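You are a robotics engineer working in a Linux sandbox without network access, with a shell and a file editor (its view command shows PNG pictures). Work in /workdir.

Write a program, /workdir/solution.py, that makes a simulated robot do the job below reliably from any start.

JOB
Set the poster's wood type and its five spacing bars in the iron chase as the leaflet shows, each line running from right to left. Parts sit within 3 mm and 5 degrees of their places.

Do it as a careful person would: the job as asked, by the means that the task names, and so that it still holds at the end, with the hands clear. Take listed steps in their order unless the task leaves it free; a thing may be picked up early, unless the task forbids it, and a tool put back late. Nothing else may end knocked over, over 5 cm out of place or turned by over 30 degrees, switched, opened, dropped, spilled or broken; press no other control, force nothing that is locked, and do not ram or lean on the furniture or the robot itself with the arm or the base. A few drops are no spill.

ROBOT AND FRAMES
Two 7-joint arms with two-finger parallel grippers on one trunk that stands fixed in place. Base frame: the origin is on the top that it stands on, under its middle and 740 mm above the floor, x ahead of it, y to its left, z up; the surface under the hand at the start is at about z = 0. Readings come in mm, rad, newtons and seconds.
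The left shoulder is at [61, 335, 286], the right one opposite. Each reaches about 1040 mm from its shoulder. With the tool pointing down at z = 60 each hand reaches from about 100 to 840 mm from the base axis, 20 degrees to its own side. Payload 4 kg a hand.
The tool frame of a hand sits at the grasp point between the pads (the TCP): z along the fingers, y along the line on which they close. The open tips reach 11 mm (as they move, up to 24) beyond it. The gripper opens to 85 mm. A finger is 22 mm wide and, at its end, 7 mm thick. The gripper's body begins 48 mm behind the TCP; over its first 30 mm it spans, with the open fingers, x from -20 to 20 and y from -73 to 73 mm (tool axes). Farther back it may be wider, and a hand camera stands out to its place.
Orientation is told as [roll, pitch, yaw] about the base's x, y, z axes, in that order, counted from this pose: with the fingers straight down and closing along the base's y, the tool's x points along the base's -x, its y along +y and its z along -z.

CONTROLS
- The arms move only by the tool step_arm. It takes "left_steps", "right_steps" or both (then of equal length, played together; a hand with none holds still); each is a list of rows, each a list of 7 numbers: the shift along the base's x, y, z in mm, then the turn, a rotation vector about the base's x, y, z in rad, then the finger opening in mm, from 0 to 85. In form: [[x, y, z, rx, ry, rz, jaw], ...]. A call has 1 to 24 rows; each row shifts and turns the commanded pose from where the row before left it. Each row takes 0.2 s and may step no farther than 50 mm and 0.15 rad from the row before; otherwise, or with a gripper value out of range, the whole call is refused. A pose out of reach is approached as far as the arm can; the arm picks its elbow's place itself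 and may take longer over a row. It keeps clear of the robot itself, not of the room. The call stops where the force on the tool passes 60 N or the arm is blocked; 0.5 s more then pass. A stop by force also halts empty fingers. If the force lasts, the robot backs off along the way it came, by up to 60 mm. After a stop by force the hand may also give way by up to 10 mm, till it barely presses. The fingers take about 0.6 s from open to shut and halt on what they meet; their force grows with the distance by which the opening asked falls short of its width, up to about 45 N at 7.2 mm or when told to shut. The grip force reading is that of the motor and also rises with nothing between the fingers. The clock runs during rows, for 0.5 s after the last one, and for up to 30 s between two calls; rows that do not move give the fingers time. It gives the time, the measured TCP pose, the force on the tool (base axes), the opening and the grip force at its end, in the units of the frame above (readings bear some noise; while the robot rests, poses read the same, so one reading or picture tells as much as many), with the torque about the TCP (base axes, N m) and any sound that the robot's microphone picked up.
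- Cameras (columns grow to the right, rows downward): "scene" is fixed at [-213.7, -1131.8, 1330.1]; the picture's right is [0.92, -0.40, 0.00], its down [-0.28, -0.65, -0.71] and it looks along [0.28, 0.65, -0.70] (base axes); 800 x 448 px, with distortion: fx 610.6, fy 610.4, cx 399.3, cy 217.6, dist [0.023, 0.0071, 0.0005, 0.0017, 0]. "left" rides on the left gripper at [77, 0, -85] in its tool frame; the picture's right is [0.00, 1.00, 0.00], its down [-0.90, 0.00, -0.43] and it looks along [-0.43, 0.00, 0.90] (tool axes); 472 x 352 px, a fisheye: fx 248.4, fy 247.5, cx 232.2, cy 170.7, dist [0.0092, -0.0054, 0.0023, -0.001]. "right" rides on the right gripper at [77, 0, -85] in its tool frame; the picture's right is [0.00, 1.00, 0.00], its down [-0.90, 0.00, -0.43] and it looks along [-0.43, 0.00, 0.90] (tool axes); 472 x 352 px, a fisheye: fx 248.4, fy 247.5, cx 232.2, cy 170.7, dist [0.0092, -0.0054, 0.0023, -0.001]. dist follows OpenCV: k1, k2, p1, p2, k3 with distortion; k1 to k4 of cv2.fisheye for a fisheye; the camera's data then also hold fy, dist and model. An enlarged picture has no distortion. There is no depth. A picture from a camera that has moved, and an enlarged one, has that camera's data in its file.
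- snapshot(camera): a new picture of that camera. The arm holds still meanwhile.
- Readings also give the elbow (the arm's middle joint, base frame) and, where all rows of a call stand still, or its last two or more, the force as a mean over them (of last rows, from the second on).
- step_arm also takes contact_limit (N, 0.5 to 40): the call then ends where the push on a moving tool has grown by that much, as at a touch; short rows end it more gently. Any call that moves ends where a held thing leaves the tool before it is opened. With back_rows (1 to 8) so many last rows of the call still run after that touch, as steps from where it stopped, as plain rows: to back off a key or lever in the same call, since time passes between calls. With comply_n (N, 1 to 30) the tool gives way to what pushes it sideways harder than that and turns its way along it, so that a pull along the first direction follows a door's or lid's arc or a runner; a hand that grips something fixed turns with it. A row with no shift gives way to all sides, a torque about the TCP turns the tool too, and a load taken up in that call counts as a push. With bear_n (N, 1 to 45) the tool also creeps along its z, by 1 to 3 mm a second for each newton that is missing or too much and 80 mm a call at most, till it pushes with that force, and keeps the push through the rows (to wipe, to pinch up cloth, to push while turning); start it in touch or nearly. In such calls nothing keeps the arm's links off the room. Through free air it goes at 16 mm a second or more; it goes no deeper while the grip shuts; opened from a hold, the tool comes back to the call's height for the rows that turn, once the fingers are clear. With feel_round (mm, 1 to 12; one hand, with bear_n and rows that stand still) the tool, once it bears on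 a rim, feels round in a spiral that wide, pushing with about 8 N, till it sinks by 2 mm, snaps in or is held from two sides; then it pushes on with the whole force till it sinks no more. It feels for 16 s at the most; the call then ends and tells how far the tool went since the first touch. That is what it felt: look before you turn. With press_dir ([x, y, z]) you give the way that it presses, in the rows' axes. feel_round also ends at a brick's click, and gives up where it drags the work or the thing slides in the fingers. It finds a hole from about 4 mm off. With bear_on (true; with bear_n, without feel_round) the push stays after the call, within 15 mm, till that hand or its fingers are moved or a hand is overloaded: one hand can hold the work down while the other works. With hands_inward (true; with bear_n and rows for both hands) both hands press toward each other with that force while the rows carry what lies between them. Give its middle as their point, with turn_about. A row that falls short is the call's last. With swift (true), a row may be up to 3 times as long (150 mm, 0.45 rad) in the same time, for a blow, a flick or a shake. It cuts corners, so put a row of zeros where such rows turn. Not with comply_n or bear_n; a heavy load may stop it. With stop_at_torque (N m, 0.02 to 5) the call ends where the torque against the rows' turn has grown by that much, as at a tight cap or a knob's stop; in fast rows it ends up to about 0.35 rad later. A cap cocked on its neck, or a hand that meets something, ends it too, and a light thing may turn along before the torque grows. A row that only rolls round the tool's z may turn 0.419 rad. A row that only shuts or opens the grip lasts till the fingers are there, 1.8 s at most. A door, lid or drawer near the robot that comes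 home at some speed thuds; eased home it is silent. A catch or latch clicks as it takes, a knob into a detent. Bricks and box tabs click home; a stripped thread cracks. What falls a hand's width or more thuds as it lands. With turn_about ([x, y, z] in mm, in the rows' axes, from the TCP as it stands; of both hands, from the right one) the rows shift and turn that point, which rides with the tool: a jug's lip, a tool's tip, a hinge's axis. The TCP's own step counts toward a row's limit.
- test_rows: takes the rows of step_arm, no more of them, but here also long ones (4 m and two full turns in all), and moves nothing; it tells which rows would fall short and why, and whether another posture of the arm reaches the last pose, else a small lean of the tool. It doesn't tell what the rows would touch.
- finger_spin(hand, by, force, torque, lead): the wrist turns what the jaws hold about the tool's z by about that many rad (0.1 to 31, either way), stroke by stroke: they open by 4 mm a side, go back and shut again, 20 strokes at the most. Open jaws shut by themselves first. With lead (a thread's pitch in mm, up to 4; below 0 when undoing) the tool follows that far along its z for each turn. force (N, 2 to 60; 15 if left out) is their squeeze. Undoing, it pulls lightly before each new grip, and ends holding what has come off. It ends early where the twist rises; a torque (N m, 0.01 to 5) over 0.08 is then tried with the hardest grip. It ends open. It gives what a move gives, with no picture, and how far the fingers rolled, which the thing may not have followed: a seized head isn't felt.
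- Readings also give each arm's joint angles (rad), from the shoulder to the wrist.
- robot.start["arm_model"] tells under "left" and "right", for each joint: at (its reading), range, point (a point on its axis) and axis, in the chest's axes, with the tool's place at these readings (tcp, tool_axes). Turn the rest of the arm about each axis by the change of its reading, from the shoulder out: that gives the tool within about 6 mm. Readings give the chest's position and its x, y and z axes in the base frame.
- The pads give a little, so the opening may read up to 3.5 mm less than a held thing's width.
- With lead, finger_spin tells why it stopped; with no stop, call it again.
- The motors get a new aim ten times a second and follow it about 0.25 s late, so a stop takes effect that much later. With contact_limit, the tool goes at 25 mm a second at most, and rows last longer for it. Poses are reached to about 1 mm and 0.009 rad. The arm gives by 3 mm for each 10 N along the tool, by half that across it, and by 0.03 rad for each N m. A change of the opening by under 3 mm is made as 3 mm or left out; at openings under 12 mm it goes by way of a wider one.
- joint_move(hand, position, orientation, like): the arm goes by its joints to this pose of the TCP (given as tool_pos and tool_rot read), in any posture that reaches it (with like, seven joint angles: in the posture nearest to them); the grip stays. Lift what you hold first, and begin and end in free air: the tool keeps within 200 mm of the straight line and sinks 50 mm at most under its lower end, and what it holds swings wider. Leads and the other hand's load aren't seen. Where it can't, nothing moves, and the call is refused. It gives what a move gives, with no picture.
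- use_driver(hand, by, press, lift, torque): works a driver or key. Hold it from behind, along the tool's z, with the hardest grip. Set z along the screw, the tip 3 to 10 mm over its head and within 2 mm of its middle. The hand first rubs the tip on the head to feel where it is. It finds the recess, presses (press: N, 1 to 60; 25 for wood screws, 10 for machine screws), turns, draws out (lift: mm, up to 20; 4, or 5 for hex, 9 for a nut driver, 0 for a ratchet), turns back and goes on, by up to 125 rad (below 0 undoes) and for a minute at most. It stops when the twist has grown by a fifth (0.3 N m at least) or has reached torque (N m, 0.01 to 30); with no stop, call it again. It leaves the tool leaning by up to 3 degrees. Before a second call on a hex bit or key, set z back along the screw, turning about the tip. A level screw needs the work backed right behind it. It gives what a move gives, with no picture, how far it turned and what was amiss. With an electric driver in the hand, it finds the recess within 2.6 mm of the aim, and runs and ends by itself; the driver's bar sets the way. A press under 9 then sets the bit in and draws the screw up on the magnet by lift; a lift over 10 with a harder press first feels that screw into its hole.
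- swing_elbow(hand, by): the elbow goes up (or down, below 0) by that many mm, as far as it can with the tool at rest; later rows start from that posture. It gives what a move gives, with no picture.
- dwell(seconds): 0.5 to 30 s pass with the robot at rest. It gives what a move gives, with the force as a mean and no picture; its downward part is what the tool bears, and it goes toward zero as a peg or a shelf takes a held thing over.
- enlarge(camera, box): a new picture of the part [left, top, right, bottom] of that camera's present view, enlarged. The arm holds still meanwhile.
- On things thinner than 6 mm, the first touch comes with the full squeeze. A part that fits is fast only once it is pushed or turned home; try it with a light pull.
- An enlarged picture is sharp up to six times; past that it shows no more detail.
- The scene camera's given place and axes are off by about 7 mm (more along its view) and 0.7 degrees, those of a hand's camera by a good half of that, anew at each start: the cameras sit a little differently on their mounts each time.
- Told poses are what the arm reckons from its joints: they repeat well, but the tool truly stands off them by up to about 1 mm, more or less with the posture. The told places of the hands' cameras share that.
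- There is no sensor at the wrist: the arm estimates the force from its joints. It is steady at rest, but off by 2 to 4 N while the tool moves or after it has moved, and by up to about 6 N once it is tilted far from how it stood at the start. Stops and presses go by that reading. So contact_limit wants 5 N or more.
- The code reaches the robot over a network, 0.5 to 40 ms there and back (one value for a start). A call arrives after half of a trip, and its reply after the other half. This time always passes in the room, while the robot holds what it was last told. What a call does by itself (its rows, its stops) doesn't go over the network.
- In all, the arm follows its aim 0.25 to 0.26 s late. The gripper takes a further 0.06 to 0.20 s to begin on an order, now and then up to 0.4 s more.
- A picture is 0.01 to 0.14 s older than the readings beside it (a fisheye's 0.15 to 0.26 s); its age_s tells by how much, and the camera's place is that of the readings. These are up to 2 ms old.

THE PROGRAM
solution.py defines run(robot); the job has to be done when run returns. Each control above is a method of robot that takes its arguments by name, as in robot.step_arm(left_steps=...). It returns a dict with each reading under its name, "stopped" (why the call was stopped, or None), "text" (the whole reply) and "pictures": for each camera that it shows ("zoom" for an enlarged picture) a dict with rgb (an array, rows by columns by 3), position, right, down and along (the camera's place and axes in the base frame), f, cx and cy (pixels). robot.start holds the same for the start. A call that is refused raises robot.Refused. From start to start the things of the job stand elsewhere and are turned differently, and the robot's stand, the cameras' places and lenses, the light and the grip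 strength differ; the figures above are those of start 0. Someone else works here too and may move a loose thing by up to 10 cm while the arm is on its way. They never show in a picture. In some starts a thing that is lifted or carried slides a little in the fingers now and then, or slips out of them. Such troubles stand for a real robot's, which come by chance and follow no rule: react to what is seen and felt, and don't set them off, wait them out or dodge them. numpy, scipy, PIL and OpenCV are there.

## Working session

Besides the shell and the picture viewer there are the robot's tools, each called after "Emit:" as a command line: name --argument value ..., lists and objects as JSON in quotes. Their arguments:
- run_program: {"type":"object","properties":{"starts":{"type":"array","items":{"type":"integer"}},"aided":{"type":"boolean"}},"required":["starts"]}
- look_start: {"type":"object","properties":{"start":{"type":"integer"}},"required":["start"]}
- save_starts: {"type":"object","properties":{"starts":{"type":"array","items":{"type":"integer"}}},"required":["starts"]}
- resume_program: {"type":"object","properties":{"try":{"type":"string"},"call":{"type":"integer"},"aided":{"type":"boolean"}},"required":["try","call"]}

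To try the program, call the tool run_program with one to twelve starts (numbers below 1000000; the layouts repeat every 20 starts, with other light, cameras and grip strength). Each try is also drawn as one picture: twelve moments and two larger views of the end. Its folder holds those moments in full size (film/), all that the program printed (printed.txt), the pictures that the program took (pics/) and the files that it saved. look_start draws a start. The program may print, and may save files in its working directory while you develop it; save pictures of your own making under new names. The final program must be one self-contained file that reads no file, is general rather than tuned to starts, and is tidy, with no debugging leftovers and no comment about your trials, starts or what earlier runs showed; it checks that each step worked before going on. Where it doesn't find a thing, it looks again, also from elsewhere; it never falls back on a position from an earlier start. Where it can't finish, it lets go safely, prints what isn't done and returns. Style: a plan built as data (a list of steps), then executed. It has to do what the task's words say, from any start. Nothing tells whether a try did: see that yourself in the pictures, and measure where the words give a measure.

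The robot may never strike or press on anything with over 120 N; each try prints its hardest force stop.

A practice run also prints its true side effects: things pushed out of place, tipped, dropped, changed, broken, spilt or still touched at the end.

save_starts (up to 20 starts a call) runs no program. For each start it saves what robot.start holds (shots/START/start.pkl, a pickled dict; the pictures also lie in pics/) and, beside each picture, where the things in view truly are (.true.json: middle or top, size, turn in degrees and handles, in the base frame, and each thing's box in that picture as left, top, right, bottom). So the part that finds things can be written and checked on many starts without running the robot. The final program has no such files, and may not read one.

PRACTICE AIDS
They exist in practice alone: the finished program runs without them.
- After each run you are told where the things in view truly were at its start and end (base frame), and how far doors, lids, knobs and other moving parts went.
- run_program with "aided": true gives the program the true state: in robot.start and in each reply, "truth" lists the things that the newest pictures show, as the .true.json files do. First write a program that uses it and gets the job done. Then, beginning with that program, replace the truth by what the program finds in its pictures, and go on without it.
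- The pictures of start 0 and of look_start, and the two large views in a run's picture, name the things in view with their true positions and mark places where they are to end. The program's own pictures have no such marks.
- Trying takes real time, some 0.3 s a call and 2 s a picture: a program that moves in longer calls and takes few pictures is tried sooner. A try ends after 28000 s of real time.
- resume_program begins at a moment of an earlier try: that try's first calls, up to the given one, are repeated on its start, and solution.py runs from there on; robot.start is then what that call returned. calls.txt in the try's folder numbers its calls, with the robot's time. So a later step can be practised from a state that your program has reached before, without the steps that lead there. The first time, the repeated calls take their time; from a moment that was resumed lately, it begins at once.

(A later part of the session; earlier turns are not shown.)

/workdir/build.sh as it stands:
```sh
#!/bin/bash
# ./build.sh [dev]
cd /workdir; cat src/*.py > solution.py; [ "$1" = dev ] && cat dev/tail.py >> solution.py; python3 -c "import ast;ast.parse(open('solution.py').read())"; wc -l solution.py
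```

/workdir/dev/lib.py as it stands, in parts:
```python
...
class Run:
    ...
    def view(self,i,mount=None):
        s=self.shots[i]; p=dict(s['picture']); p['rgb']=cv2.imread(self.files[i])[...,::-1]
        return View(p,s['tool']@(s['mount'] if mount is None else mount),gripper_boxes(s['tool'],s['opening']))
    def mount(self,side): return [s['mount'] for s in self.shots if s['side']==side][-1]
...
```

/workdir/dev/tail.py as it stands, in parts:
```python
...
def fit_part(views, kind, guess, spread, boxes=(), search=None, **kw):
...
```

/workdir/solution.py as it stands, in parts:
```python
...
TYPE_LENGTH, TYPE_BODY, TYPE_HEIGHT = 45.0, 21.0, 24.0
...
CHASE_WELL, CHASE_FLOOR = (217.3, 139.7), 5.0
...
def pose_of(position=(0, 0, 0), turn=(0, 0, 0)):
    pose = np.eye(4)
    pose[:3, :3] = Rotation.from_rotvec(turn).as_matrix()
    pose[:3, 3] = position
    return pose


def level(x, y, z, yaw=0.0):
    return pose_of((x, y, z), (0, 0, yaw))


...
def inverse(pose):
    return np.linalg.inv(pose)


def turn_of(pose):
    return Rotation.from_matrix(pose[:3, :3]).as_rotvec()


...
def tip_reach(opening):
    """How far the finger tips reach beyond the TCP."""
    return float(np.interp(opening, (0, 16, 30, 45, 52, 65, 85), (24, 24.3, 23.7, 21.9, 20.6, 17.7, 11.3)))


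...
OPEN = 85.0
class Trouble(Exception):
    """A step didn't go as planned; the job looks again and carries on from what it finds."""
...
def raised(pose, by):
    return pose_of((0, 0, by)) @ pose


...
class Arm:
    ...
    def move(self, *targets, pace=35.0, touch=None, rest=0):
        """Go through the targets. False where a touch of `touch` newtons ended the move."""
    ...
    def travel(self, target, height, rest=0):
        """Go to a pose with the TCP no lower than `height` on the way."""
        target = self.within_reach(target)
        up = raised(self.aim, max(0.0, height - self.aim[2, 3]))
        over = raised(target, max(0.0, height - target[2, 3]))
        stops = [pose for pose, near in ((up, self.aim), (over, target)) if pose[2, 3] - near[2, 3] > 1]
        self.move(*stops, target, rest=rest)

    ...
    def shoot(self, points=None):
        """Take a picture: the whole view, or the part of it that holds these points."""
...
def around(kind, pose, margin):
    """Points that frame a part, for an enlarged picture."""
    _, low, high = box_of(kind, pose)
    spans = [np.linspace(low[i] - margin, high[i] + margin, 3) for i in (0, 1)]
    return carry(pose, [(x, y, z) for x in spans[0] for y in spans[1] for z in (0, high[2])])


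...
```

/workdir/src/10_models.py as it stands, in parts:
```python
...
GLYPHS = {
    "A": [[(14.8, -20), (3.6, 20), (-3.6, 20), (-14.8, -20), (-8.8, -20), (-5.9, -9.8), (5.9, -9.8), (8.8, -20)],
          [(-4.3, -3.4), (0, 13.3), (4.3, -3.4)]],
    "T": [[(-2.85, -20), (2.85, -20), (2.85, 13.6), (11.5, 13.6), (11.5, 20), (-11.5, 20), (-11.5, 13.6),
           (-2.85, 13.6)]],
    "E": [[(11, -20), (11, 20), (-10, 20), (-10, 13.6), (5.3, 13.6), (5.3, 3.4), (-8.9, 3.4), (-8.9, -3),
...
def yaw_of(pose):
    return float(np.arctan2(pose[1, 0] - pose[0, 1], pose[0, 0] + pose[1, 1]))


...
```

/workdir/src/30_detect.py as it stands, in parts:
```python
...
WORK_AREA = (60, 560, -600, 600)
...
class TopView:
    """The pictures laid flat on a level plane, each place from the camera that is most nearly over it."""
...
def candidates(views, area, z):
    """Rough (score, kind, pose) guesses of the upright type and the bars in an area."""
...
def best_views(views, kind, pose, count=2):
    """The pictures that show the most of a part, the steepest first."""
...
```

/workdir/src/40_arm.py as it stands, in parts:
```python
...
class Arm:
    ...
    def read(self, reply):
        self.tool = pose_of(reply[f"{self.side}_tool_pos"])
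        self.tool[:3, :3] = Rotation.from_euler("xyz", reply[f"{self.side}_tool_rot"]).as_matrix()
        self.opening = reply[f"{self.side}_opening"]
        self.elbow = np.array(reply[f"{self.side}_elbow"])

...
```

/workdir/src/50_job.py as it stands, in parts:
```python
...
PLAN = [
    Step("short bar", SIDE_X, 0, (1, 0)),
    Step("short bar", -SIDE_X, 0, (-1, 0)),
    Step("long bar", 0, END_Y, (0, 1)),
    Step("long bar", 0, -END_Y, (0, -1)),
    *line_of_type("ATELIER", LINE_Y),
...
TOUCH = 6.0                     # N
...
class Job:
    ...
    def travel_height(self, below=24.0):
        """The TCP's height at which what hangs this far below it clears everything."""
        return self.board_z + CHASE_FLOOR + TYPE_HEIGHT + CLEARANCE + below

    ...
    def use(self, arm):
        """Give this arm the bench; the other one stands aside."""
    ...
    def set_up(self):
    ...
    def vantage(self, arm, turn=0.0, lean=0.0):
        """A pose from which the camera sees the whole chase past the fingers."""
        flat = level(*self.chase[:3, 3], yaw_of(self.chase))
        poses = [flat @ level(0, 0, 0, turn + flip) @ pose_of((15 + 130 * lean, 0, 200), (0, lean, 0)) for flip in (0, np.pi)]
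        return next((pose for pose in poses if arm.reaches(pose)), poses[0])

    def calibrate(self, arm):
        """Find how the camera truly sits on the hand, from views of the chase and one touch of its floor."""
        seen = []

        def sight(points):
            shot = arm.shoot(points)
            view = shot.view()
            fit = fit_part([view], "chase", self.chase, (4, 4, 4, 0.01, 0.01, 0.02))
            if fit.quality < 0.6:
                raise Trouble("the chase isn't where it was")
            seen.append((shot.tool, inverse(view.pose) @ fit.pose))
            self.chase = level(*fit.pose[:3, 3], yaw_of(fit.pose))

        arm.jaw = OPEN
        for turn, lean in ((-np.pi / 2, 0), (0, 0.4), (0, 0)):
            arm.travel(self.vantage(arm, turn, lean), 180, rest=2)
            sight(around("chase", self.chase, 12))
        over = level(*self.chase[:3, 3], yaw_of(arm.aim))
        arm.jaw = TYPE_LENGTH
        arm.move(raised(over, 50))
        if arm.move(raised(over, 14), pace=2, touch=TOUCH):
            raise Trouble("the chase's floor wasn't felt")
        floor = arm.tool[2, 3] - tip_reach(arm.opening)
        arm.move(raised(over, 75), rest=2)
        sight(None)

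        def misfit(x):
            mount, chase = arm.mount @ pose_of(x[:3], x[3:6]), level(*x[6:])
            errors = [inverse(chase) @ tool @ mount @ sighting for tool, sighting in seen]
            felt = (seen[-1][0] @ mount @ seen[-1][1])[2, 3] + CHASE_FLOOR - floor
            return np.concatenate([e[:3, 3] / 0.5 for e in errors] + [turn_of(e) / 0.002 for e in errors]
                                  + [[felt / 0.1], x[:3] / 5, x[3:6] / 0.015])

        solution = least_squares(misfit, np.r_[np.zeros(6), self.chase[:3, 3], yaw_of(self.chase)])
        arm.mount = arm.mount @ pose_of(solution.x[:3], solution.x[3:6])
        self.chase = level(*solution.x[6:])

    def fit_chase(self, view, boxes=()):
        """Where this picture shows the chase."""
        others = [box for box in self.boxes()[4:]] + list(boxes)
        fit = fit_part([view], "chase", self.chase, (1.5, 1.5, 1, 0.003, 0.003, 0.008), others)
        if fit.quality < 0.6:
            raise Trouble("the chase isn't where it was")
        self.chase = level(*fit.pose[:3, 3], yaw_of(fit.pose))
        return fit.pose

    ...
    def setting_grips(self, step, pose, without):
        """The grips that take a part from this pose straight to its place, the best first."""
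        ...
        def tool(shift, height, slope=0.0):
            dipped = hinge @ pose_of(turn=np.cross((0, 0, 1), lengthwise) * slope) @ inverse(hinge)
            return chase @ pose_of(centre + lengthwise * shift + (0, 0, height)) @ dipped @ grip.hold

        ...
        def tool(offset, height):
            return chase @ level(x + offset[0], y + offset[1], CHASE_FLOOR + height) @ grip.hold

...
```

View /workdir/start0/pics/000_scene.png

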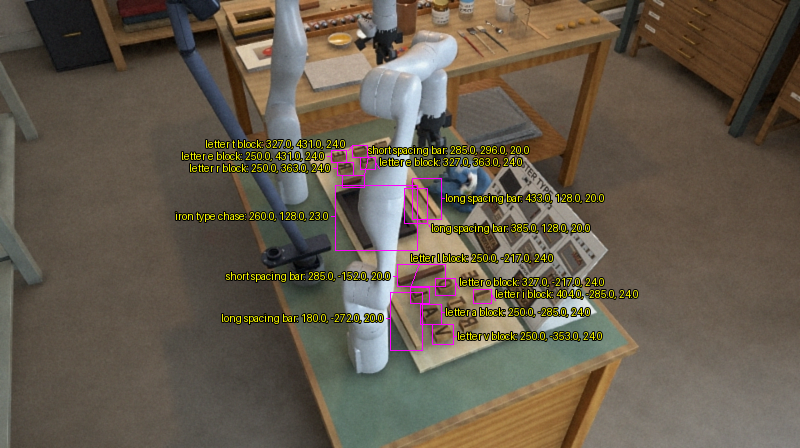

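```bash
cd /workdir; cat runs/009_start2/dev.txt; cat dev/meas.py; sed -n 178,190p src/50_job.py
```

```text
t=27 c=15 calibrate right
   fit sight chase shot 6 q1.00 [-0.7 0.8 4.0 | -0.2 0.3 -0.7]
   fit sight chase shot 7 q1.00 [-0.5 -5.1 0.9 | -0.4 0.1 0.1]
   fit sight chase shot 8 q1.00 [0.5 -0.1 -1.1 | -0.4 0.1 -0.2]
   send 23 right [257.9 130.6 38.8 | -0.1 0.1 -90.4] F [-1.  -0.8  2.1] open 45.2 stopped in row 13 (right hand): the force on the tool changed by as much as was asked; the commanded pose now 
   fit sight chase shot 9 q1.00 [-14.3 0.6 -0.4 | -0.3 0.3 -0.0]
   mount [-71.4 -2.2 87.7 | 113.6 113.2 25.9] chase [257.9 130.2 11.9 | -0.0 -0.0 -90.4]
t=52 c=28 calibrate left
   fit sight chase shot 10 q1.00 [4.9 3.6 -5.1 | 0.1 -0.3 0.8]
   fit sight chase shot 11 q1.00 [-5.6 0.9 0.8 | 0.3 0.0 -0.1]
   fit sight chase shot 12 q1.00 [1.4 -0.3 -1.1 | 0.2 -0.0 0.2]
   send 36 left [262.0 129.0 38.8 | 0.0 0.0 -89.9] F [-0.5 -0.6  1.1] open 45.2 stopped in row 12 (left hand): the force on the tool changed by as much as was asked; the commanded pose now l
   fit sight chase shot 13 q1.00 [0.2 -0.4 0.3 | 0.1 0.1 -0.1]
   mount [-76.4 -1.3 90.3 | 113.3 112.8 25.4] chase [259.7 127.6 11.8 | 0.0 0.0 -89.9]
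   parts 18 short bar(283,-154,11,89) short bar(284,295,12,90) L(248,-219,12,-90) V(248,-355,12,-90) T(324,-288,12,-90) I(401,-288,11,90) O(325,-220,11,90) long bar(433,128,12,90) R(325,-355,11,-90) R(250,362,12,-90) E(402,-220,12,-90) long bar(385,131,13,90) A(247,-287,12,-91) !(405,431,12,-90) T(327,430,12,-90) E(250,430,11,-90) I(448,-106,11,-0) I(448,-64,11,-1)
t=68 c=38 work_on short bar at (100, 0)
t=68 c=38 take short bar[283.0 -154.2 11.1 | 0.0 0.0 -90.5] right[0.0 0.0 31.3 | 0.0 0.0 -90.0]
   fit take short bar shot 14 q0.71 [-4.7 -0.7 0.6 | -0.0 -0.0 0.0]
   fit look_in_hand short bar shot 15 q0.70 [-1.8 -0.3 -1.4 | -0.0 -0.0 -0.1]
   fit fit_chase chase shot 16 q1.00 [-3.0 -1.6 -0.1 | -0.0 0.1 -0.5]
t=102 c=52 seat short bar at (100, 0) right[2.2 -0.5 32.6 | -0.2 0.1 -89.9] [258.1 130.6 11.7 | 0.0 0.0 -90.4] [257.1 40.1 48.2 | 0.1 -0.3 179.7]
   seat [-11.7 -0.6 -1.0 | -0.2 -0.1 -0.1]
t=106 c=55 push_home short bar at (100, 0) right
   send 59 right [257.8 47.5 47.1 | -0.4 -0.2 179.8] F [-1.4  1.5 -0.2] open 0.0 stopped in row 12 (right hand): the force on the tool changed by as much as was asked; the commanded pose now 
t=113 c=60 inspect right
   fit fit_chase chase shot 17 q0.59 [-0.1 0.0 0.6 | -0.0 0.1 -0.0]
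   TROUBLE inspect the chase isn't where it was
   TROUBLE work_on the chase isn't where it was
Traceback (most recent call last):
  File "solution.py", line 1185, in run
    _run0(robot)
    ~~~~~^^^^^^^
  File "solution.py", line 1123, in run
    Job(robot).execute()
    ~~~~~~~~~~~~~~~~~~^^
  File "solution.py", line 1117, in execute
    self.work_on(step)
    ~~~~~~~~~~~~^^^^^^
  File "solution.py", line 1166, in f
    r = f0(self, *a, **k)
  File "solution.py", line 1109, in work_on
    missing = self.inspect(grip.arm)
  File "solution.py", line 1166, in f
    r = f0(self, *a, **k)
  File "solution.py", line 858, in inspect
    chase = self.fit_chase(view)
  File "solution.py", line 849, in fit_chase
    raise Trouble("the chase isn't where it was")
<run_path>.Trouble: the chase isn't where it was

END t=118 calls=63 real=110
exec(open('/workdir/dev/lib.py').read())
L=pickle.load(open('runs/004_start2/log.pkl','rb'))
z=[l for l in L if l['box']==[182,121,282,221]]
for j,(su,sv) in zip((8,9,10,11),((1,1),(-1,1),(-1,-1),(1,-1))):
    p=z[j]['pic']; im=p['rgb'].astype(float).mean(2); s=(p['position'][2]+4.2-32.3)/p['f']
    for name,prof,c in (('X',(im[330:450] if sv>0 else im[20:140]).mean(0),p['cx']),('Y',(im[:,330:400] if su>0 else im[:,70:140]).mean(1),p['cy'])):
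        g=np.gradient(cv2.GaussianBlur(prof[None],(0,0),.6)[0]); a=np.abs(g)
        pk=[i for i in range(60,420) if a[i]>a[i-1] and a[i]>=a[i+1] and a[i]>1.0]
        print(j,name,[(round(float((i+.5*(a[i-1]-a[i+1])/(a[i-1]-2*a[i]+a[i+1])-c)*s),2),round(float(g[i]))) for i in pk])
L=pickle.load(open('runs/007_start2/log.pkl','rb'))
C=level(260,128,12,-np.pi/2)
for h in ('left','right'):
    K=pickle.load(open(f'dev/cal2_{h}.pkl','rb'))
    for l in [l for l in L if l['h']==h and l['tag']=='chase' and l['pic']['f']>300]:
        v=View(l['pic'],told(l['pic'])@K,gripper_boxes(toolpose(l),l['op']))
        c=fit_part([v],'chase',C,[4,4,4,.01,.01,.02]).pose
        for kind,xy in (('short bar',(285,296)),('long bar',(385,128)),('short bar',(285,-152))):
            g=c@inverse(C)@level(*xy,12,-np.pi/2)
            f=fit_part([v],kind,g,[1,1,.01,1e-4,1e-4,.02],search=2)
            m=match_edges(v,kind,f.pose,2)
            if m is None or f.quality<.3: continue
            r=m.misses(f.pose)*v.pixel_size(g[:3,3]); ax=0 if kind=='long bar' else 1
            o=[]
            for a in (ax,1-ax):
              for sg in (-1,1):
                k=(m.points[:,a]==sg*SIZE[kind][a]/2)&(m.weights>.2)&(m.sorts==WOOD)
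                o.append(np.median(r[k]) if k.sum()>4 else np.nan)
            print(h,kind,'q%.2f'%f.quality,(inverse(g)@f.pose)[:2,3],'len %.2f wid %.2f'%(SIZE[kind][ax]-o[0]-o[1],16-o[2]-o[3]))
        arm.jaw = TYPE_LENGTH
        arm.move(raised(over, 50))
        if arm.move(raised(over, 14), pace=2, touch=TOUCH):
            raise Trouble("the chase's floor wasn't felt")
        floor = arm.tool[2, 3] - tip_reach(arm.opening)
        arm.move(raised(over, 75), rest=2)
        sight(None)

        def misfit(x):
            mount, chase = arm.mount @ pose_of(x[:3], x[3:6]), level(*x[6:])
            errors = [inverse(chase) @ tool @ mount @ sighting for tool, sighting in seen]
            felt = (seen[-1][0] @ mount @ seen[-1][1])[2, 3] + CHASE_FLOOR - floor
            return np.concatenate([e[:3, 3] / 0.5 for e in errors] + [turn_of(e) / 0.002 for e in errors]
```

```bash
cd /workdir; cat > /tmp/t.py <<'E'
exec(open('/workdir/dev/lib.py').read())
R=Run('009')
ml=R.mount('left')
views=[R.view(i, ml if R.shots[i]['side']=='left' else None) for i in range(6)]
for i in range(6): print(R.shots[i]['side'],R.shots[i]['tool'][:3,3],views[i].focal,views[i].rgb.shape)
top=TopView(views,WORK_AREA,35,1.0)
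im=np.transpose(top.rgb,(1,0,2))[::-1,::-1].astype(np.uint8)
cv2.imwrite('/tmp/a.png',im[...,::-1])
import time;t=time.time()
C=candidates(views,WORK_AREA,12);print(time.time()-t)
for s,k,p in C:
    if k in ('U','E','long bar','I'): 
        near = best_views(views, k, p, 1 if k in GLYPHS else 2)
        f=fit_part(near, k, p, (2, 2, 2, 0.003, 0.003, 0.07 if k in GLYPHS else 0.03), search=4)
        print(k,'%.2f'%s,p[:2,3],'%.0f'%np.degrees(yaw_of(p)),'q%.2f'%f.quality)
E
python3 /tmp/t.py
```

```text
left [309.6 424.7 240.5] [304. 304.] (472, 472, 3)
left [309.  245.1 240.3] [304. 304.] (472, 472, 3)
left [309.8  64.5 240.6] [304. 304.] (472, 472, 3)
right [ 309.8 -474.9  240.5] [304. 304.] (472, 472, 3)
right [ 310.  -295.   240.9] [304. 304.] (472, 472, 3)
right [ 309.7 -114.6  239.1] [304. 304.] (472, 472, 3)
13.665969610214233
E 0.66 [ 402. -214.] -90 q0.86
E 0.52 [ 400. -274.] -90 q0.34
E 0.51 [ 248. -214.] -90 q0.58
E 0.51 [254. 436.] -90 q0.92
I 0.72 [ 400. -282.] 90 q0.95
I 0.63 [448. -70.] 0 q0.82
I 0.61 [ 448. -102.] 0 q0.84
I 0.60 [ 448. -124.] 0 q0.81
I 0.57 [342. 234.] 0 q0.49
I 0.57 [ 248. -286.] 112 q0.48
I 0.54 [ 248. -346.] 112 q0.43
I 0.53 [ 248. -276.] 68 q0.29
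I 0.53 [326. 250.] 90 q0.49
I 0.52 [498.  30.] 75 q0.00
long bar 0.88 [  60. -550.] 0 q0.50
long bar 0.86 [ 332.5 -550. ] 0 q0.41
long bar 0.86 [ 290. -550.] 0 q0.41
long bar 0.86 [385. 135.] 90 q0.55
long bar 0.85 [385. 155.] 90 q0.46
long bar 0.79 [385. 120.] 90 q0.41
long bar 0.78 [ 555. -550.] 0 q0.45
long bar 0.77 [432.5 135. ] 90 q0.53
```

View /tmp/a.png

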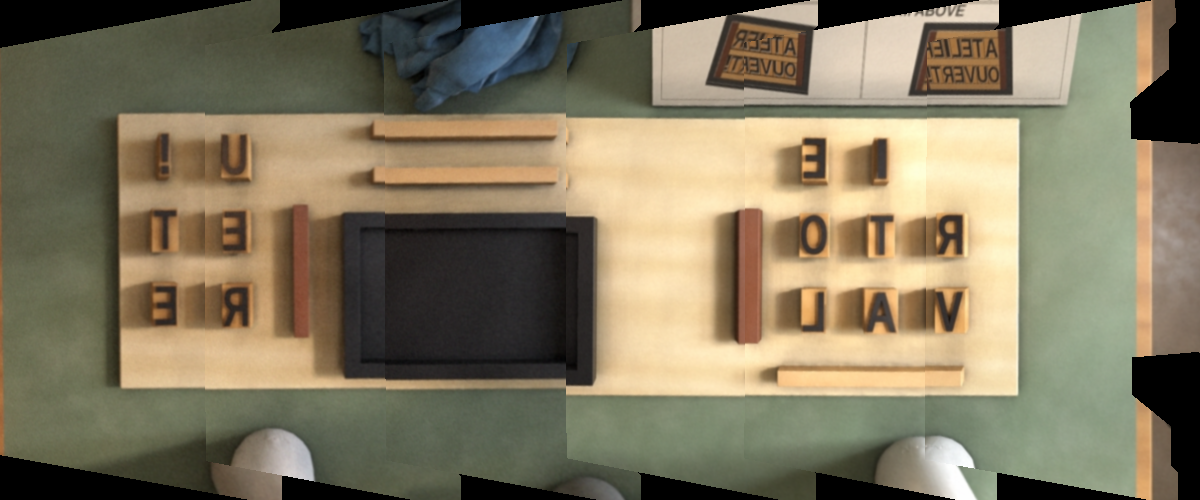

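```bash
cd /workdir; python3 - <<'E'
import re
p='src/50_job.py'; s=open(p).read()
a=s.index('    def calibrate(self, arm):'); b=s.index('    def fit_chase(self')
s=s[:a]+'''    def calibrate(self, arm):
        """Find how the camera truly sits on the hand, from views of the chase and one touch of its floor."""
        given, seen = arm.mount, []

        def sight(points, spread):
            shot = arm.shoot(points)
            view = shot.view()
            fit = fit_part([view], "chase", self.chase, (spread, spread, spread, 0.01, 0.01, 0.02))
            if fit.quality < 0.6:
                raise Trouble("the chase isn't where it was")
            seen.append((shot.tool, inverse(view.pose) @ fit.pose))
            self.chase = level(*fit.pose[:3, 3], yaw_of(fit.pose))

        def solve(floor=None):
            def misfit(x):
                mount, chase = given @ pose_of(x[:3], x[3:6]), level(*x[6:])
                errors = [inverse(chase) @ tool @ mount @ sighting for tool, sighting in seen]
                felt = (seen[-1][0] @ mount @ seen[-1][1])[2, 3] + CHASE_FLOOR - floor if floor else 0.0
                return np.concatenate([e[:3, 3] / 0.5 for e in errors] + [turn_of(e) / 0.002 for e in errors]
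                                      + [[felt / 0.1], x[:3] / 5, x[3:6] / 0.015])

            solution = least_squares(misfit, np.r_[np.zeros(6), self.chase[:3, 3], yaw_of(self.chase)])
            if np.abs(solution.fun).max() > 5:
                raise Trouble("the views of the chase don't agree")
            arm.mount = given @ pose_of(solution.x[:3], solution.x[3:6])
            self.chase = level(*solution.x[6:])

        arm.jaw = OPEN
        for turn, lean in ((-np.pi / 2, 0), (0, 0.4), (0, 0)):
            arm.travel(self.vantage(arm, turn, lean), 180, rest=2)
            sight(around("chase", self.chase, 12), 4)
        solve()
        over = level(*self.chase[:3, 3], yaw_of(arm.aim))
        arm.jaw = TYPE_LENGTH
        arm.move(raised(over, 50))
        if arm.move(raised(over, 14), pace=2, touch=TOUCH):
            raise Trouble("the chase's floor wasn't felt")
        floor = arm.tool[2, 3] - tip_reach(arm.opening)
        arm.move(raised(over, 75), rest=2)
        sight(None, 1.2)
        solve(floor)

'''+s[b:]
open(p,'w').write(s)
E
./build.sh dev; cat >> solution.py <<'E'

def _exec(self):
    self.list_parts = lambda shots: None
    self.set_up()
    arm = self.busy
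    for kind, x, y in (("short bar", 285, 296), ("long bar", 385, 128), ("long bar", 180, -272), ("short bar", 285, -152)):
        pose = level(x, y, self.board_z, -np.pi / 2)
        step = [s for s in PLAN if s.kind == kind][0]
        grips = self.setting_grips(step, pose, None)
        grip = grips[0][1]
        arm = self.use(grip.arm)
        arm.jaw = grip.width + 14
        arm.travel(raised(pose @ grip.hold, 60), self.travel_height(), rest=2)
        view = arm.shoot(around(kind, pose, 12)).view()
        fit_part([view], kind, pose, (2, 2, 1, 0.003, 0.003, 0.04))
Job.execute = _exec
E
```

```text
1194 solution.py
```

Emit:
run_program --starts '[1,3,4,5,6,7,8,9]'

```text
start 1: the program ran to its end; ended at 95 s after 49 calls; force stops 0; side effects: none; picture: runs/010_start1/film.png
truly, at the start (base frame, mm): iron type chase middle [260.0, 128.0, 23.0], turned -90.0 degrees; short spacing bar middle [285.0, 296.0, 20.0], turned -90.0 degrees; short spacing bar middle [285.0, -152.0, 20.0], turned -90.0 degrees; long spacing bar middle [385.0, 128.0, 20.0], turned -90.0 degrees; long spacing bar middle [433.0, 128.0, 20.0], turned -90.0 degrees; long spacing bar middle [180.0, -272.0, 20.0], turned -90.0 degrees; letter a block middle [250.0, -285.0, 24.0], turned -90.0 degrees; letter t block middle [327.0, 431.0, 24.0], turned -90.0 degrees; letter e block middle [327.0, 363.0, 24.0], turned -90.0 degrees; letter l block middle [250.0, -217.0, 24.0], turned -90.0 degrees; letter i block middle [404.0, -285.0, 24.0], turned -90.0 degrees; letter e block middle [250.0, 431.0, 24.0], turned -90.0 degrees; letter r block middle [250.0, 363.0, 24.0], turned -90.0 degrees; letter o block middle [327.0, -217.0, 24.0], turned -90.0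 degrees; letter u block middle [404.0, 363.0, 24.0], turned -90.0 degrees; letter v block middle [250.0, -353.0, 24.0], turned -90.0 degrees
truly, at the end (base frame, mm): iron type chase middle [260.0, 128.0, 23.0], turned -90.0 degrees; short spacing bar middle [285.0, 296.0, 20.0], turned -90.0 degrees; short spacing bar middle [285.0, -152.0, 20.0], turned -90.0 degrees; long spacing bar middle [385.0, 128.0, 20.0], turned -90.0 degrees; long spacing bar middle [433.0, 128.0, 20.0], turned -90.0 degrees; long spacing bar middle [180.0, -272.0, 20.0], turned -90.0 degrees; letter a block middle [250.0, -285.0, 24.0], turned -90.0 degrees; letter t block middle [327.0, 431.0, 24.0], turned -90.0 degrees; letter e block middle [327.0, 363.0, 24.0], turned -90.0 degrees; letter l block middle [250.0, -217.0, 24.0], turned -90.0 degrees; letter i block middle [404.0, -285.0, 24.0], turned -90.0 degrees; letter e block middle [250.0, 431.0, 24.0], turned -90.0 degrees; letter r block middle [250.0, 363.0, 24.0], turned -90.0 degrees; letter o block middle [327.0, -217.0, 24.0], turned -90.0 degrees; letter u block middle [404.0, 363.0, 24.0], turned -90.0 degrees; letter v block middle [250.0, -353.0, 24.0], turned -90.0 degrees
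est=2)
    ~~~~~~~~~~^^^^^^^^^^^^^^^^^^^^^^^^^^^^^^^^^^^^^^^^^^^^^^^^^^^^^^^^^^^^
  File "solution.py", line 613, in travel
    self.move(*stops, target, rest=rest)
    ~~~~~~~~~^^^^^^^^^^^^^^^^^^^^^^^^^^^
  File "solution.py", line 597, in move
    raise Trouble(f"the {self.side} arm didn't get there: {stopped or 'it fell short'}")
<run_path>.Trouble: the left arm didn't get there: it fell short

start 3: the program ran to its end; ended at 95 s after 49 calls; force stops 0; side effects: none; picture: runs/010_start3/film.png
truly, at the start (base frame, mm): iron type chase middle [260.0, 128.0, 23.0], turned -90.0 degrees; short spacing bar middle [285.0, 296.0, 20.0], turned -90.0 degrees; short spacing bar middle [285.0, -152.0, 20.0], turned -90.0 degrees; long spacing bar middle [385.0, 128.0, 20.0], turned -90.0 degrees; long spacing bar middle [433.0, 128.0, 20.0], turned -90.0 degrees; long spacing bar middle [180.0, -272.0, 20.0], turned -90.0 degrees; letter a block middle [250.0, -285.0, 24.0], turned -90.0 degrees; letter t block middle [327.0, 431.0, 24.0], turned -90.0 degrees; letter e block middle [327.0, 363.0, 24.0], turned -90.0 degrees; letter l block middle [250.0, -217.0, 24.0], turned -90.0 degrees; letter i block middle [404.0, -285.0, 24.0], turned -90.0 degrees; letter e block middle [250.0, 431.0, 24.0], turned -90.0 degrees; letter r block middle [250.0, 363.0, 24.0], turned -90.0 degrees; letter o block middle [327.0, -217.0, 24.0], turned -90.0 degrees; letter u block middle [404.0, 363.0, 24.0], turned -90.0 degrees; letter v block middle [250.0, -353.0, 24.0], turned -90.0 degrees
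truly, at the end (base frame, mm): iron type chase middle [260.0, 128.0, 23.0], turned -90.0 degrees; short spacing bar middle [285.0, 296.0, 20.0], turned -90.0 degrees; short spacing bar middle [285.0, -152.0, 20.0], turned -90.0 degrees; long spacing bar middle [385.0, 128.0, 20.0], turned -90.0 degrees; long spacing bar middle [433.0, 128.0, 20.0], turned -90.0 degrees; long spacing bar middle [180.0, -272.0, 20.0], turned -90.0 degrees; letter a block middle [250.0, -285.0, 24.0], turned -90.0 degrees; letter t block middle [327.0, 431.0, 24.0], turned -90.0 degrees; letter e block middle [327.0, 363.0, 24.0], turned -90.0 degrees; letter l block middle [250.0, -217.0, 24.0], turned -90.0 degrees; letter i block middle [404.0, -285.0, 24.0], turned -90.0 degrees; letter e block middle [250.0, 431.0, 24.0], turned -90.0 degrees; letter r block middle [250.0, 363.0, 24.0], turned -90.0 degrees; letter o block middle [327.0, -217.0, 24.0], turned -90.0 degrees; letter u block middle [404.0, 363.0, 24.0], turned -90.0 degrees; letter v block middle [250.0, -353.0, 24.0], turned -90.0 degrees
est=2)
    ~~~~~~~~~~^^^^^^^^^^^^^^^^^^^^^^^^^^^^^^^^^^^^^^^^^^^^^^^^^^^^^^^^^^^^
  File "solution.py", line 613, in travel
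    self.move(*stops, target, rest=rest)
    ~~~~~~~~~^^^^^^^^^^^^^^^^^^^^^^^^^^^
  File "solution.py", line 597, in move
    raise Trouble(f"the {self.side} arm didn't get there: {stopped or 'it fell short'}")
<run_path>.Trouble: the left arm didn't get there: it fell short

start 4: the program ran to its end; ended at 105 s after 52 calls; force stops 0; side effects: none; picture: runs/010_start4/film.png
truly, at the start (base frame, mm): iron type chase middle [260.0, 128.0, 23.0], turned -90.0 degrees; short spacing bar middle [285.0, 296.0, 20.0], turned -90.0 degrees; short spacing bar middle [285.0, -152.0, 20.0], turned -90.0 degrees; long spacing bar middle [385.0, 128.0, 20.0], turned -90.0 degrees; long spacing bar middle [433.0, 128.0, 20.0], turned -90.0 degrees; long spacing bar middle [180.0, -272.0, 20.0], turned -90.0 degrees; letter a block middle [250.0, -285.0, 24.0], turned -90.0 degrees; letter t block middle [327.0, 431.0, 24.0], turned -90.0 degrees; letter e block middle [327.0, 363.0, 24.0], turned -90.0 degrees; letter l block middle [250.0, -217.0, 24.0], turned -90.0 degrees; letter i block middle [404.0, -285.0, 24.0], turned -90.0 degrees; letter e block middle [250.0, 431.0, 24.0], turned -90.0 degrees; letter r block middle [250.0, 363.0, 24.0], turned -90.0 degrees; letter o block middle [327.0, -217.0, 24.0], turned -90.0 degrees; letter u block middle [404.0, 363.0, 24.0], turned -90.0 degrees; letter v block middle [250.0, -353.0, 24.0], turned -90.0 degrees
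truly, at the end (base frame, mm): iron type chase middle [260.0, 128.0, 23.0], turned -90.0 degrees; short spacing bar middle [285.0, 296.0, 20.0], turned -90.0 degrees; short spacing bar middle [285.0, -152.0, 20.0], turned -90.0 degrees; long spacing bar middle [385.0, 128.0, 20.0], turned -90.0 degrees; long spacing bar middle [433.0, 128.0, 20.0], turned -90.0 degrees; long spacing bar middle [180.0, -272.0, 20.0], turned -90.0 degrees; letter a block middle [250.0, -285.0, 24.0], turned -90.0 degrees; letter t block middle [327.0, 431.0, 24.0], turned -90.0 degrees; letter e block middle [327.0, 363.0, 24.0], turned -90.0 degrees; letter l block middle [250.0, -217.0, 24.0], turned -90.0 degrees; letter i block middle [404.0, -285.0, 24.0], turned -90.0 degrees; letter e block middle [250.0, 431.0, 24.0], turned -90.0 degrees; letter r block middle [250.0, 363.0, 24.0], turned -90.0 degrees; letter o block middle [327.0, -217.0, 24.0], turned -90.0 degrees; letter u block middle [404.0, 363.0, 24.0], turned -90.0 degrees; letter v block middle [250.0, -353.0, 24.0], turned -90.0 degrees
^^^^^^^^^^^^^^^^^^^^^^^^^^^^^^^^^^^^^^^^^^^^^^^^^^^^^^^^^^^^^^^^^^^^^^^^^^^^^^^^^
  File "solution.py", line 613, in travel
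    self.move(*stops, target, rest=rest)
    ~~~~~~~~~^^^^^^^^^^^^^^^^^^^^^^^^^^^
  File "solution.py", line 597, in move
    raise Trouble(f"the {self.side} arm didn't get there: {stopped or 'it fell short'}")
<run_path>.Trouble: the left arm didn't get there: it fell short

start 5: the program ran to its end; ended at 95 s after 49 calls; force stops 0; side effects: none; picture: runs/010_start5/film.png
truly, at the start (base frame, mm): iron type chase middle [260.0, 128.0, 23.0], turned -90.0 degrees; short spacing bar middle [285.0, 296.0, 20.0], turned -90.0 degrees; short spacing bar middle [285.0, -152.0, 20.0], turned -90.0 degrees; long spacing bar middle [385.0, 128.0, 20.0], turned -90.0 degrees; long spacing bar middle [433.0, 128.0, 20.0], turned -90.0 degrees; long spacing bar middle [180.0, -272.0, 20.0], turned -90.0 degrees; letter a block middle [250.0, -285.0, 24.0], turned -90.0 degrees; letter t block middle [327.0, 431.0, 24.0], turned -90.0 degrees; letter e block middle [327.0, 363.0, 24.0], turned -90.0 degrees; letter l block middle [250.0, -217.0, 24.0], turned -90.0 degrees; letter i block middle [404.0, -285.0, 24.0], turned -90.0 degrees; letter e block middle [250.0, 431.0, 24.0], turned -90.0 degrees; letter r block middle [250.0, 363.0, 24.0], turned -90.0 degrees; letter o block middle [327.0, -217.0, 24.0], turned -90.0 degrees; letter u block middle [404.0, 363.0, 24.0], turned -90.0 degrees; letter v block middle [250.0, -353.0, 24.0], turned -90.0 degrees
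truly, at the end (base frame, mm): iron type chase middle [260.0, 128.0, 23.0], turned -90.0 degrees; short spacing bar middle [285.0, 296.0, 20.0], turned -90.0 degrees; short spacing bar middle [285.0, -152.0, 20.0], turned -90.0 degrees; long spacing bar middle [385.0, 128.0, 20.0], turned -90.0 degrees; long spacing bar middle [433.0, 128.0, 20.0], turned -90.0 degrees; long spacing bar middle [180.0, -272.0, 20.0], turned -90.0 degrees; letter a block middle [250.0, -285.0, 24.0], turned -90.0 degrees; letter l block middle [250.0, -217.0, 24.0], turned -90.0 degrees; letter i block middle [404.0, -285.0, 24.0], turned -90.0 degrees; letter e block middle [250.0, 431.0, 24.0], turned -90.0 degrees; letter o block middle [327.0, -217.0, 24.0], turned -90.0 degrees; letter u block middle [404.0, 363.0, 24.0], turned -90.0 degrees; letter v block middle [250.0, -353.0, 24.0], turned -90.0 degrees; letter e block middle [404.0, -217.0, 24.0], turned -90.0 degrees; letter r block middle [327.0, -353.0, 24.0], turned -90.0 degrees; letter t block middle [327.0, -285.0, 24.0], turned -90.0 degrees
est=2)
    ~~~~~~~~~~^^^^^^^^^^^^^^^^^^^^^^^^^^^^^^^^^^^^^^^^^^^^^^^^^^^^^^^^^^^^
  File "solution.py", line 613, in travel
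    self.move(*stops, target, rest=rest)
    ~~~~~~~~~^^^^^^^^^^^^^^^^^^^^^^^^^^^
  File "solution.py", line 597, in move
    raise Trouble(f"the {self.side} arm didn't get there: {stopped or 'it fell short'}")
<run_path>.Trouble: the left arm didn't get there: it fell short

start 6: the program ran to its end; ended at 105 s after 52 calls; force stops 0; side effects: none; picture: runs/010_start6/film.png
truly, at the start (base frame, mm): iron type chase middle [260.0, 128.0, 23.0], turned -90.0 degrees; short spacing bar middle [285.0, 296.0, 20.0], turned -90.0 degrees; short spacing bar middle [285.0, -152.0, 20.0], turned -90.0 degrees; long spacing bar middle [385.0, 128.0, 20.0], turned -90.0 degrees; long spacing bar middle [433.0, 128.0, 20.0], turned -90.0 degrees; long spacing bar middle [180.0, -272.0, 20.0], turned -90.0 degrees; letter a block middle [250.0, -285.0, 24.0], turned -90.0 degrees; letter t block middle [327.0, 431.0, 24.0], turned -90.0 degrees; letter e block middle [327.0, 363.0, 24.0], turned -90.0 degrees; letter l block middle [250.0, -217.0, 24.0], turned -90.0 degrees; letter i block middle [404.0, -285.0, 24.0], turned -90.0 degrees; letter e block middle [250.0, 431.0, 24.0], turned -90.0 degrees; letter r block middle [250.0, 363.0, 24.0], turned -90.0 degrees; letter o block middle [327.0, -217.0, 24.0], turned -90.0 degrees; letter u block middle [404.0, 363.0, 24.0], turned -90.0 degrees; letter v block middle [250.0, -353.0, 24.0], turned -90.0 degrees
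truly, at the end (base frame, mm): iron type chase middle [260.0, 128.0, 23.0], turned -90.0 degrees; short spacing bar middle [285.0, 296.0, 20.0], turned -90.0 degrees; short spacing bar middle [285.0, -152.0, 20.0], turned -90.0 degrees; long spacing bar middle [385.0, 128.0, 20.0], turned -90.0 degrees; long spacing bar middle [433.0, 128.0, 20.0], turned -90.0 degrees; long spacing bar middle [180.0, -272.0, 20.0], turned -90.0 degrees; letter a block middle [250.0, -285.0, 24.0], turned -90.0 degrees; letter t block middle [327.0, 431.0, 24.0], turned -90.0 degrees; letter e block middle [327.0, 363.0, 24.0], turned -90.0 degrees; letter l block middle [250.0, -217.0, 24.0], turned -90.0 degrees; letter i block middle [404.0, -285.0, 24.0], turned -90.0 degrees; letter e block middle [250.0, 431.0, 24.0], turned -90.0 degrees; letter r block middle [250.0, 363.0, 24.0], turned -90.0 degrees; letter o block middle [327.0, -217.0, 24.0], turned -90.0 degrees; letter u block middle [404.0, 363.0, 24.0], turned -90.0 degrees; letter v block middle [250.0, -353.0, 24.0], turned -90.0 degrees
^^^^^^^^^^^^^^^^^^^^^^^^^^^^^^^^^^^^^^^^^^^^^^^^^^^^^^^^^^^^^^^^^^^^^^^^^^^^^^^^^
  File "solution.py", line 613, in travel
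    self.move(*stops, target, rest=rest)
    ~~~~~~~~~^^^^^^^^^^^^^^^^^^^^^^^^^^^
  File "solution.py", line 597, in move
    raise Trouble(f"the {self.side} arm didn't get there: {stopped or 'it fell short'}")
<run_path>.Trouble: the left arm didn't get there: it fell short

start 7: the program ran to its end; ended at 101 s after 52 calls; force stops 0; side effects: none; picture: runs/010_start7/film.png
truly, at the start (base frame, mm): iron type chase middle [260.0, 128.0, 23.0], turned -90.0 degrees; short spacing bar middle [285.0, 296.0, 20.0], turned -90.0 degrees; short spacing bar middle [285.0, -152.0, 20.0], turned -90.0 degrees; long spacing bar middle [385.0, 128.0, 20.0], turned -90.0 degrees; long spacing bar middle [433.0, 128.0, 20.0], turned -90.0 degrees; long spacing bar middle [180.0, -272.0, 20.0], turned -90.0 degrees; letter a block middle [250.0, -285.0, 24.0], turned -90.0 degrees; letter t block middle [327.0, 431.0, 24.0], turned -90.0 degrees; letter e block middle [327.0, 363.0, 24.0], turned -90.0 degrees; letter l block middle [250.0, -217.0, 24.0], turned -90.0 degrees; letter i block middle [404.0, -285.0, 24.0], turned -90.0 degrees; letter e block middle [250.0, 431.0, 24.0], turned -90.0 degrees; letter r block middle [250.0, 363.0, 24.0], turned -90.0 degrees; letter o block middle [327.0, -217.0, 24.0], turned -90.0 degrees; letter u block middle [404.0, 363.0, 24.0], turned -90.0 degrees; letter v block middle [250.0, -353.0, 24.0], turned -90.0 degrees
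truly, at the end (base frame, mm): iron type chase middle [260.0, 128.0, 23.0], turned -90.0 degrees; short spacing bar middle [285.0, 296.0, 20.0], turned -90.0 degrees; short spacing bar middle [285.0, -152.0, 20.0], turned -90.0 degrees; long spacing bar middle [385.0, 128.0, 20.0], turned -90.0 degrees; long spacing bar middle [433.0, 128.0, 20.0], turned -90.0 degrees; long spacing bar middle [180.0, -272.0, 20.0], turned -90.0 degrees; letter a block middle [250.0, -285.0, 24.0], turned -90.0 degrees; letter t block middle [327.0, 431.0, 24.0], turned -90.0 degrees; letter e block middle [327.0, 363.0, 24.0], turned -90.0 degrees; letter l block middle [250.0, -217.0, 24.0], turned -90.0 degrees; letter i block middle [404.0, -285.0, 24.0], turned -90.0 degrees; letter e block middle [250.0, 431.0, 24.0], turned -90.0 degrees; letter r block middle [250.0, 363.0, 24.0], turned -90.0 degrees; letter o block middle [327.0, -217.0, 24.0], turned -90.0 degrees; letter u block middle [404.0, 363.0, 24.0], turned -90.0 degrees; letter v block middle [250.0, -353.0, 24.0], turned -90.0 degrees
^^^^^^^^^^^^^^^^^^^^^^^^^^^^^^^^^^^^^^^^^^^^^^^^^^^^^^^^^^^^^^^^^^^^^^^^^^^^^^^^^
  File "solution.py", line 613, in travel
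    self.move(*stops, target, rest=rest)
    ~~~~~~~~~^^^^^^^^^^^^^^^^^^^^^^^^^^^
  File "solution.py", line 597, in move
    raise Trouble(f"the {self.side} arm didn't get there: {stopped or 'it fell short'}")
<run_path>.Trouble: the left arm didn't get there: it fell short

start 8: the program ran to its end; ended at 106 s after 52 calls; force stops 0; side effects: none; picture: runs/010_start8/film.png
truly, at the start (base frame, mm): iron type chase middle [260.0, 128.0, 23.0], turned -90.0 degrees; short spacing bar middle [285.0, 296.0, 20.0], turned -90.0 degrees; short spacing bar middle [285.0, -152.0, 20.0], turned -90.0 degrees; long spacing bar middle [385.0, 128.0, 20.0], turned -90.0 degrees; long spacing bar middle [433.0, 128.0, 20.0], turned -90.0 degrees; long spacing bar middle [180.0, -272.0, 20.0], turned -90.0 degrees; letter a block middle [250.0, -285.0, 24.0], turned -90.0 degrees; letter t block middle [327.0, 431.0, 24.0], turned -90.0 degrees; letter e block middle [327.0, 363.0, 24.0], turned -90.0 degrees; letter l block middle [250.0, -217.0, 24.0], turned -90.0 degrees; letter i block middle [404.0, -285.0, 24.0], turned -90.0 degrees; letter e block middle [250.0, 431.0, 24.0], turned -90.0 degrees; letter r block middle [250.0, 363.0, 24.0], turned -90.0 degrees; letter o block middle [327.0, -217.0, 24.0], turned -90.0 degrees; letter u block middle [404.0, 363.0, 24.0], turned -90.0 degrees; letter v block middle [250.0, -353.0, 24.0], turned -90.0 degrees
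truly, at the end (base frame, mm): iron type chase middle [260.0, 128.0, 23.0], turned -90.0 degrees; short spacing bar middle [285.0, 296.0, 20.0], turned -90.0 degrees; short spacing bar middle [285.0, -152.0, 20.0], turned -90.0 degrees; long spacing bar middle [385.0, 128.0, 20.0], turned -90.0 degrees; long spacing bar middle [433.0, 128.0, 20.0], turned -90.0 degrees; long spacing bar middle [180.0, -272.0, 20.0], turned -90.0 degrees; letter a block middle [250.0, -285.0, 24.0], turned -90.0 degrees; letter t block middle [327.0, 431.0, 24.0], turned -90.0 degrees; letter e block middle [327.0, 363.0, 24.0], turned -90.0 degrees; letter l block middle [250.0, -217.0, 24.0], turned -90.0 degrees; letter i block middle [404.0, -285.0, 24.0], turned -90.0 degrees; letter e block middle [250.0, 431.0, 24.0], turned -90.0 degrees; letter r block middle [250.0, 363.0, 24.0], turned -90.0 degrees; letter o block middle [327.0, -217.0, 24.0], turned -90.0 degrees; letter u block middle [404.0, 363.0, 24.0], turned -90.0 degrees; letter v block middle [250.0, -353.0, 24.0], turned -90.0 degrees
^^^^^^^^^^^^^^^^^^^^^^^^^^^^^^^^^^^^^^^^^^^^^^^^^^^^^^^^^^^^^^^^^^^^^^^^^^^^^^^^^
  File "solution.py", line 613, in travel
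    self.move(*stops, target, rest=rest)
    ~~~~~~~~~^^^^^^^^^^^^^^^^^^^^^^^^^^^
  File "solution.py", line 597, in move
    raise Trouble(f"the {self.side} arm didn't get there: {stopped or 'it fell short'}")
<run_path>.Trouble: the left arm didn't get there: it fell short

start 9: the program ran to its end; ended at 57 s after 31 calls; force stops 0; side effects: none; picture: runs/010_start9/film.png
truly, at the start (base frame, mm): iron type chase middle [260.0, 128.0, 23.0], turned -90.0 degrees; short spacing bar middle [285.0, 296.0, 20.0], turned -90.0 degrees; short spacing bar middle [285.0, -152.0, 20.0], turned -90.0 degrees; long spacing bar middle [385.0, 128.0, 20.0], turned -90.0 degrees; long spacing bar middle [433.0, 128.0, 20.0], turned -90.0 degrees; long spacing bar middle [180.0, -272.0, 20.0], turned -90.0 degrees; letter a block middle [250.0, -285.0, 24.0], turned -90.0 degrees; letter t block middle [327.0, 431.0, 24.0], turned -90.0 degrees; letter e block middle [327.0, 363.0, 24.0], turned -90.0 degrees; letter l block middle [250.0, -217.0, 24.0], turned -90.0 degrees; letter i block middle [404.0, -285.0, 24.0], turned -90.0 degrees; letter e block middle [250.0, 431.0, 24.0], turned -90.0 degrees; letter r block middle [250.0, 363.0, 24.0], turned -90.0 degrees; letter o block middle [327.0, -217.0, 24.0], turned -90.0 degrees; letter u block middle [404.0, 363.0, 24.0], turned -90.0 degrees; letter v block middle [250.0, -353.0, 24.0], turned -90.0 degrees
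truly, at the end (base frame, mm): iron type chase middle [260.0, 128.0, 23.0], turned -90.0 degrees; short spacing bar middle [285.0, 296.0, 20.0], turned -90.0 degrees; short spacing bar middle [285.0, -152.0, 20.0], turned -90.0 degrees; long spacing bar middle [385.0, 128.0, 20.0], turned -90.0 degrees; long spacing bar middle [433.0, 128.0, 20.0], turned -90.0 degrees; long spacing bar middle [180.0, -272.0, 20.0], turned -90.0 degrees; letter a block middle [250.0, -285.0, 24.0], turned -90.0 degrees; letter t block middle [327.0, 431.0, 24.0], turned -90.0 degrees; letter e block middle [327.0, 363.0, 24.0], turned -90.0 degrees; letter l block middle [250.0, -217.0, 24.0], turned -90.0 degrees; letter i block middle [404.0, -285.0, 24.0], turned -90.0 degrees; letter e block middle [250.0, 431.0, 24.0], turned -90.0 degrees; letter r block middle [250.0, 363.0, 24.0], turned -90.0 degrees; letter o block middle [327.0, -217.0, 24.0], turned -90.0 degrees; letter u block middle [404.0, 363.0, 24.0], turned -90.0 degrees; letter v block middle [250.0, -353.0, 24.0], turned -90.0 degrees
n, lean), 180, rest=2)
    ~~~~~~~~~~^^^^^^^^^^^^^^^^^^^^^^^^^^^^^^^^^^^^^^^^^^^^
  File "solution.py", line 613, in travel
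    self.move(*stops, target, rest=rest)
    ~~~~~~~~~^^^^^^^^^^^^^^^^^^^^^^^^^^^
  File "solution.py", line 597, in move
    raise Trouble(f"the {self.side} arm didn't get there: {stopped or 'it fell short'}")
<run_path>.Trouble: the left arm didn't get there: it fell short
```

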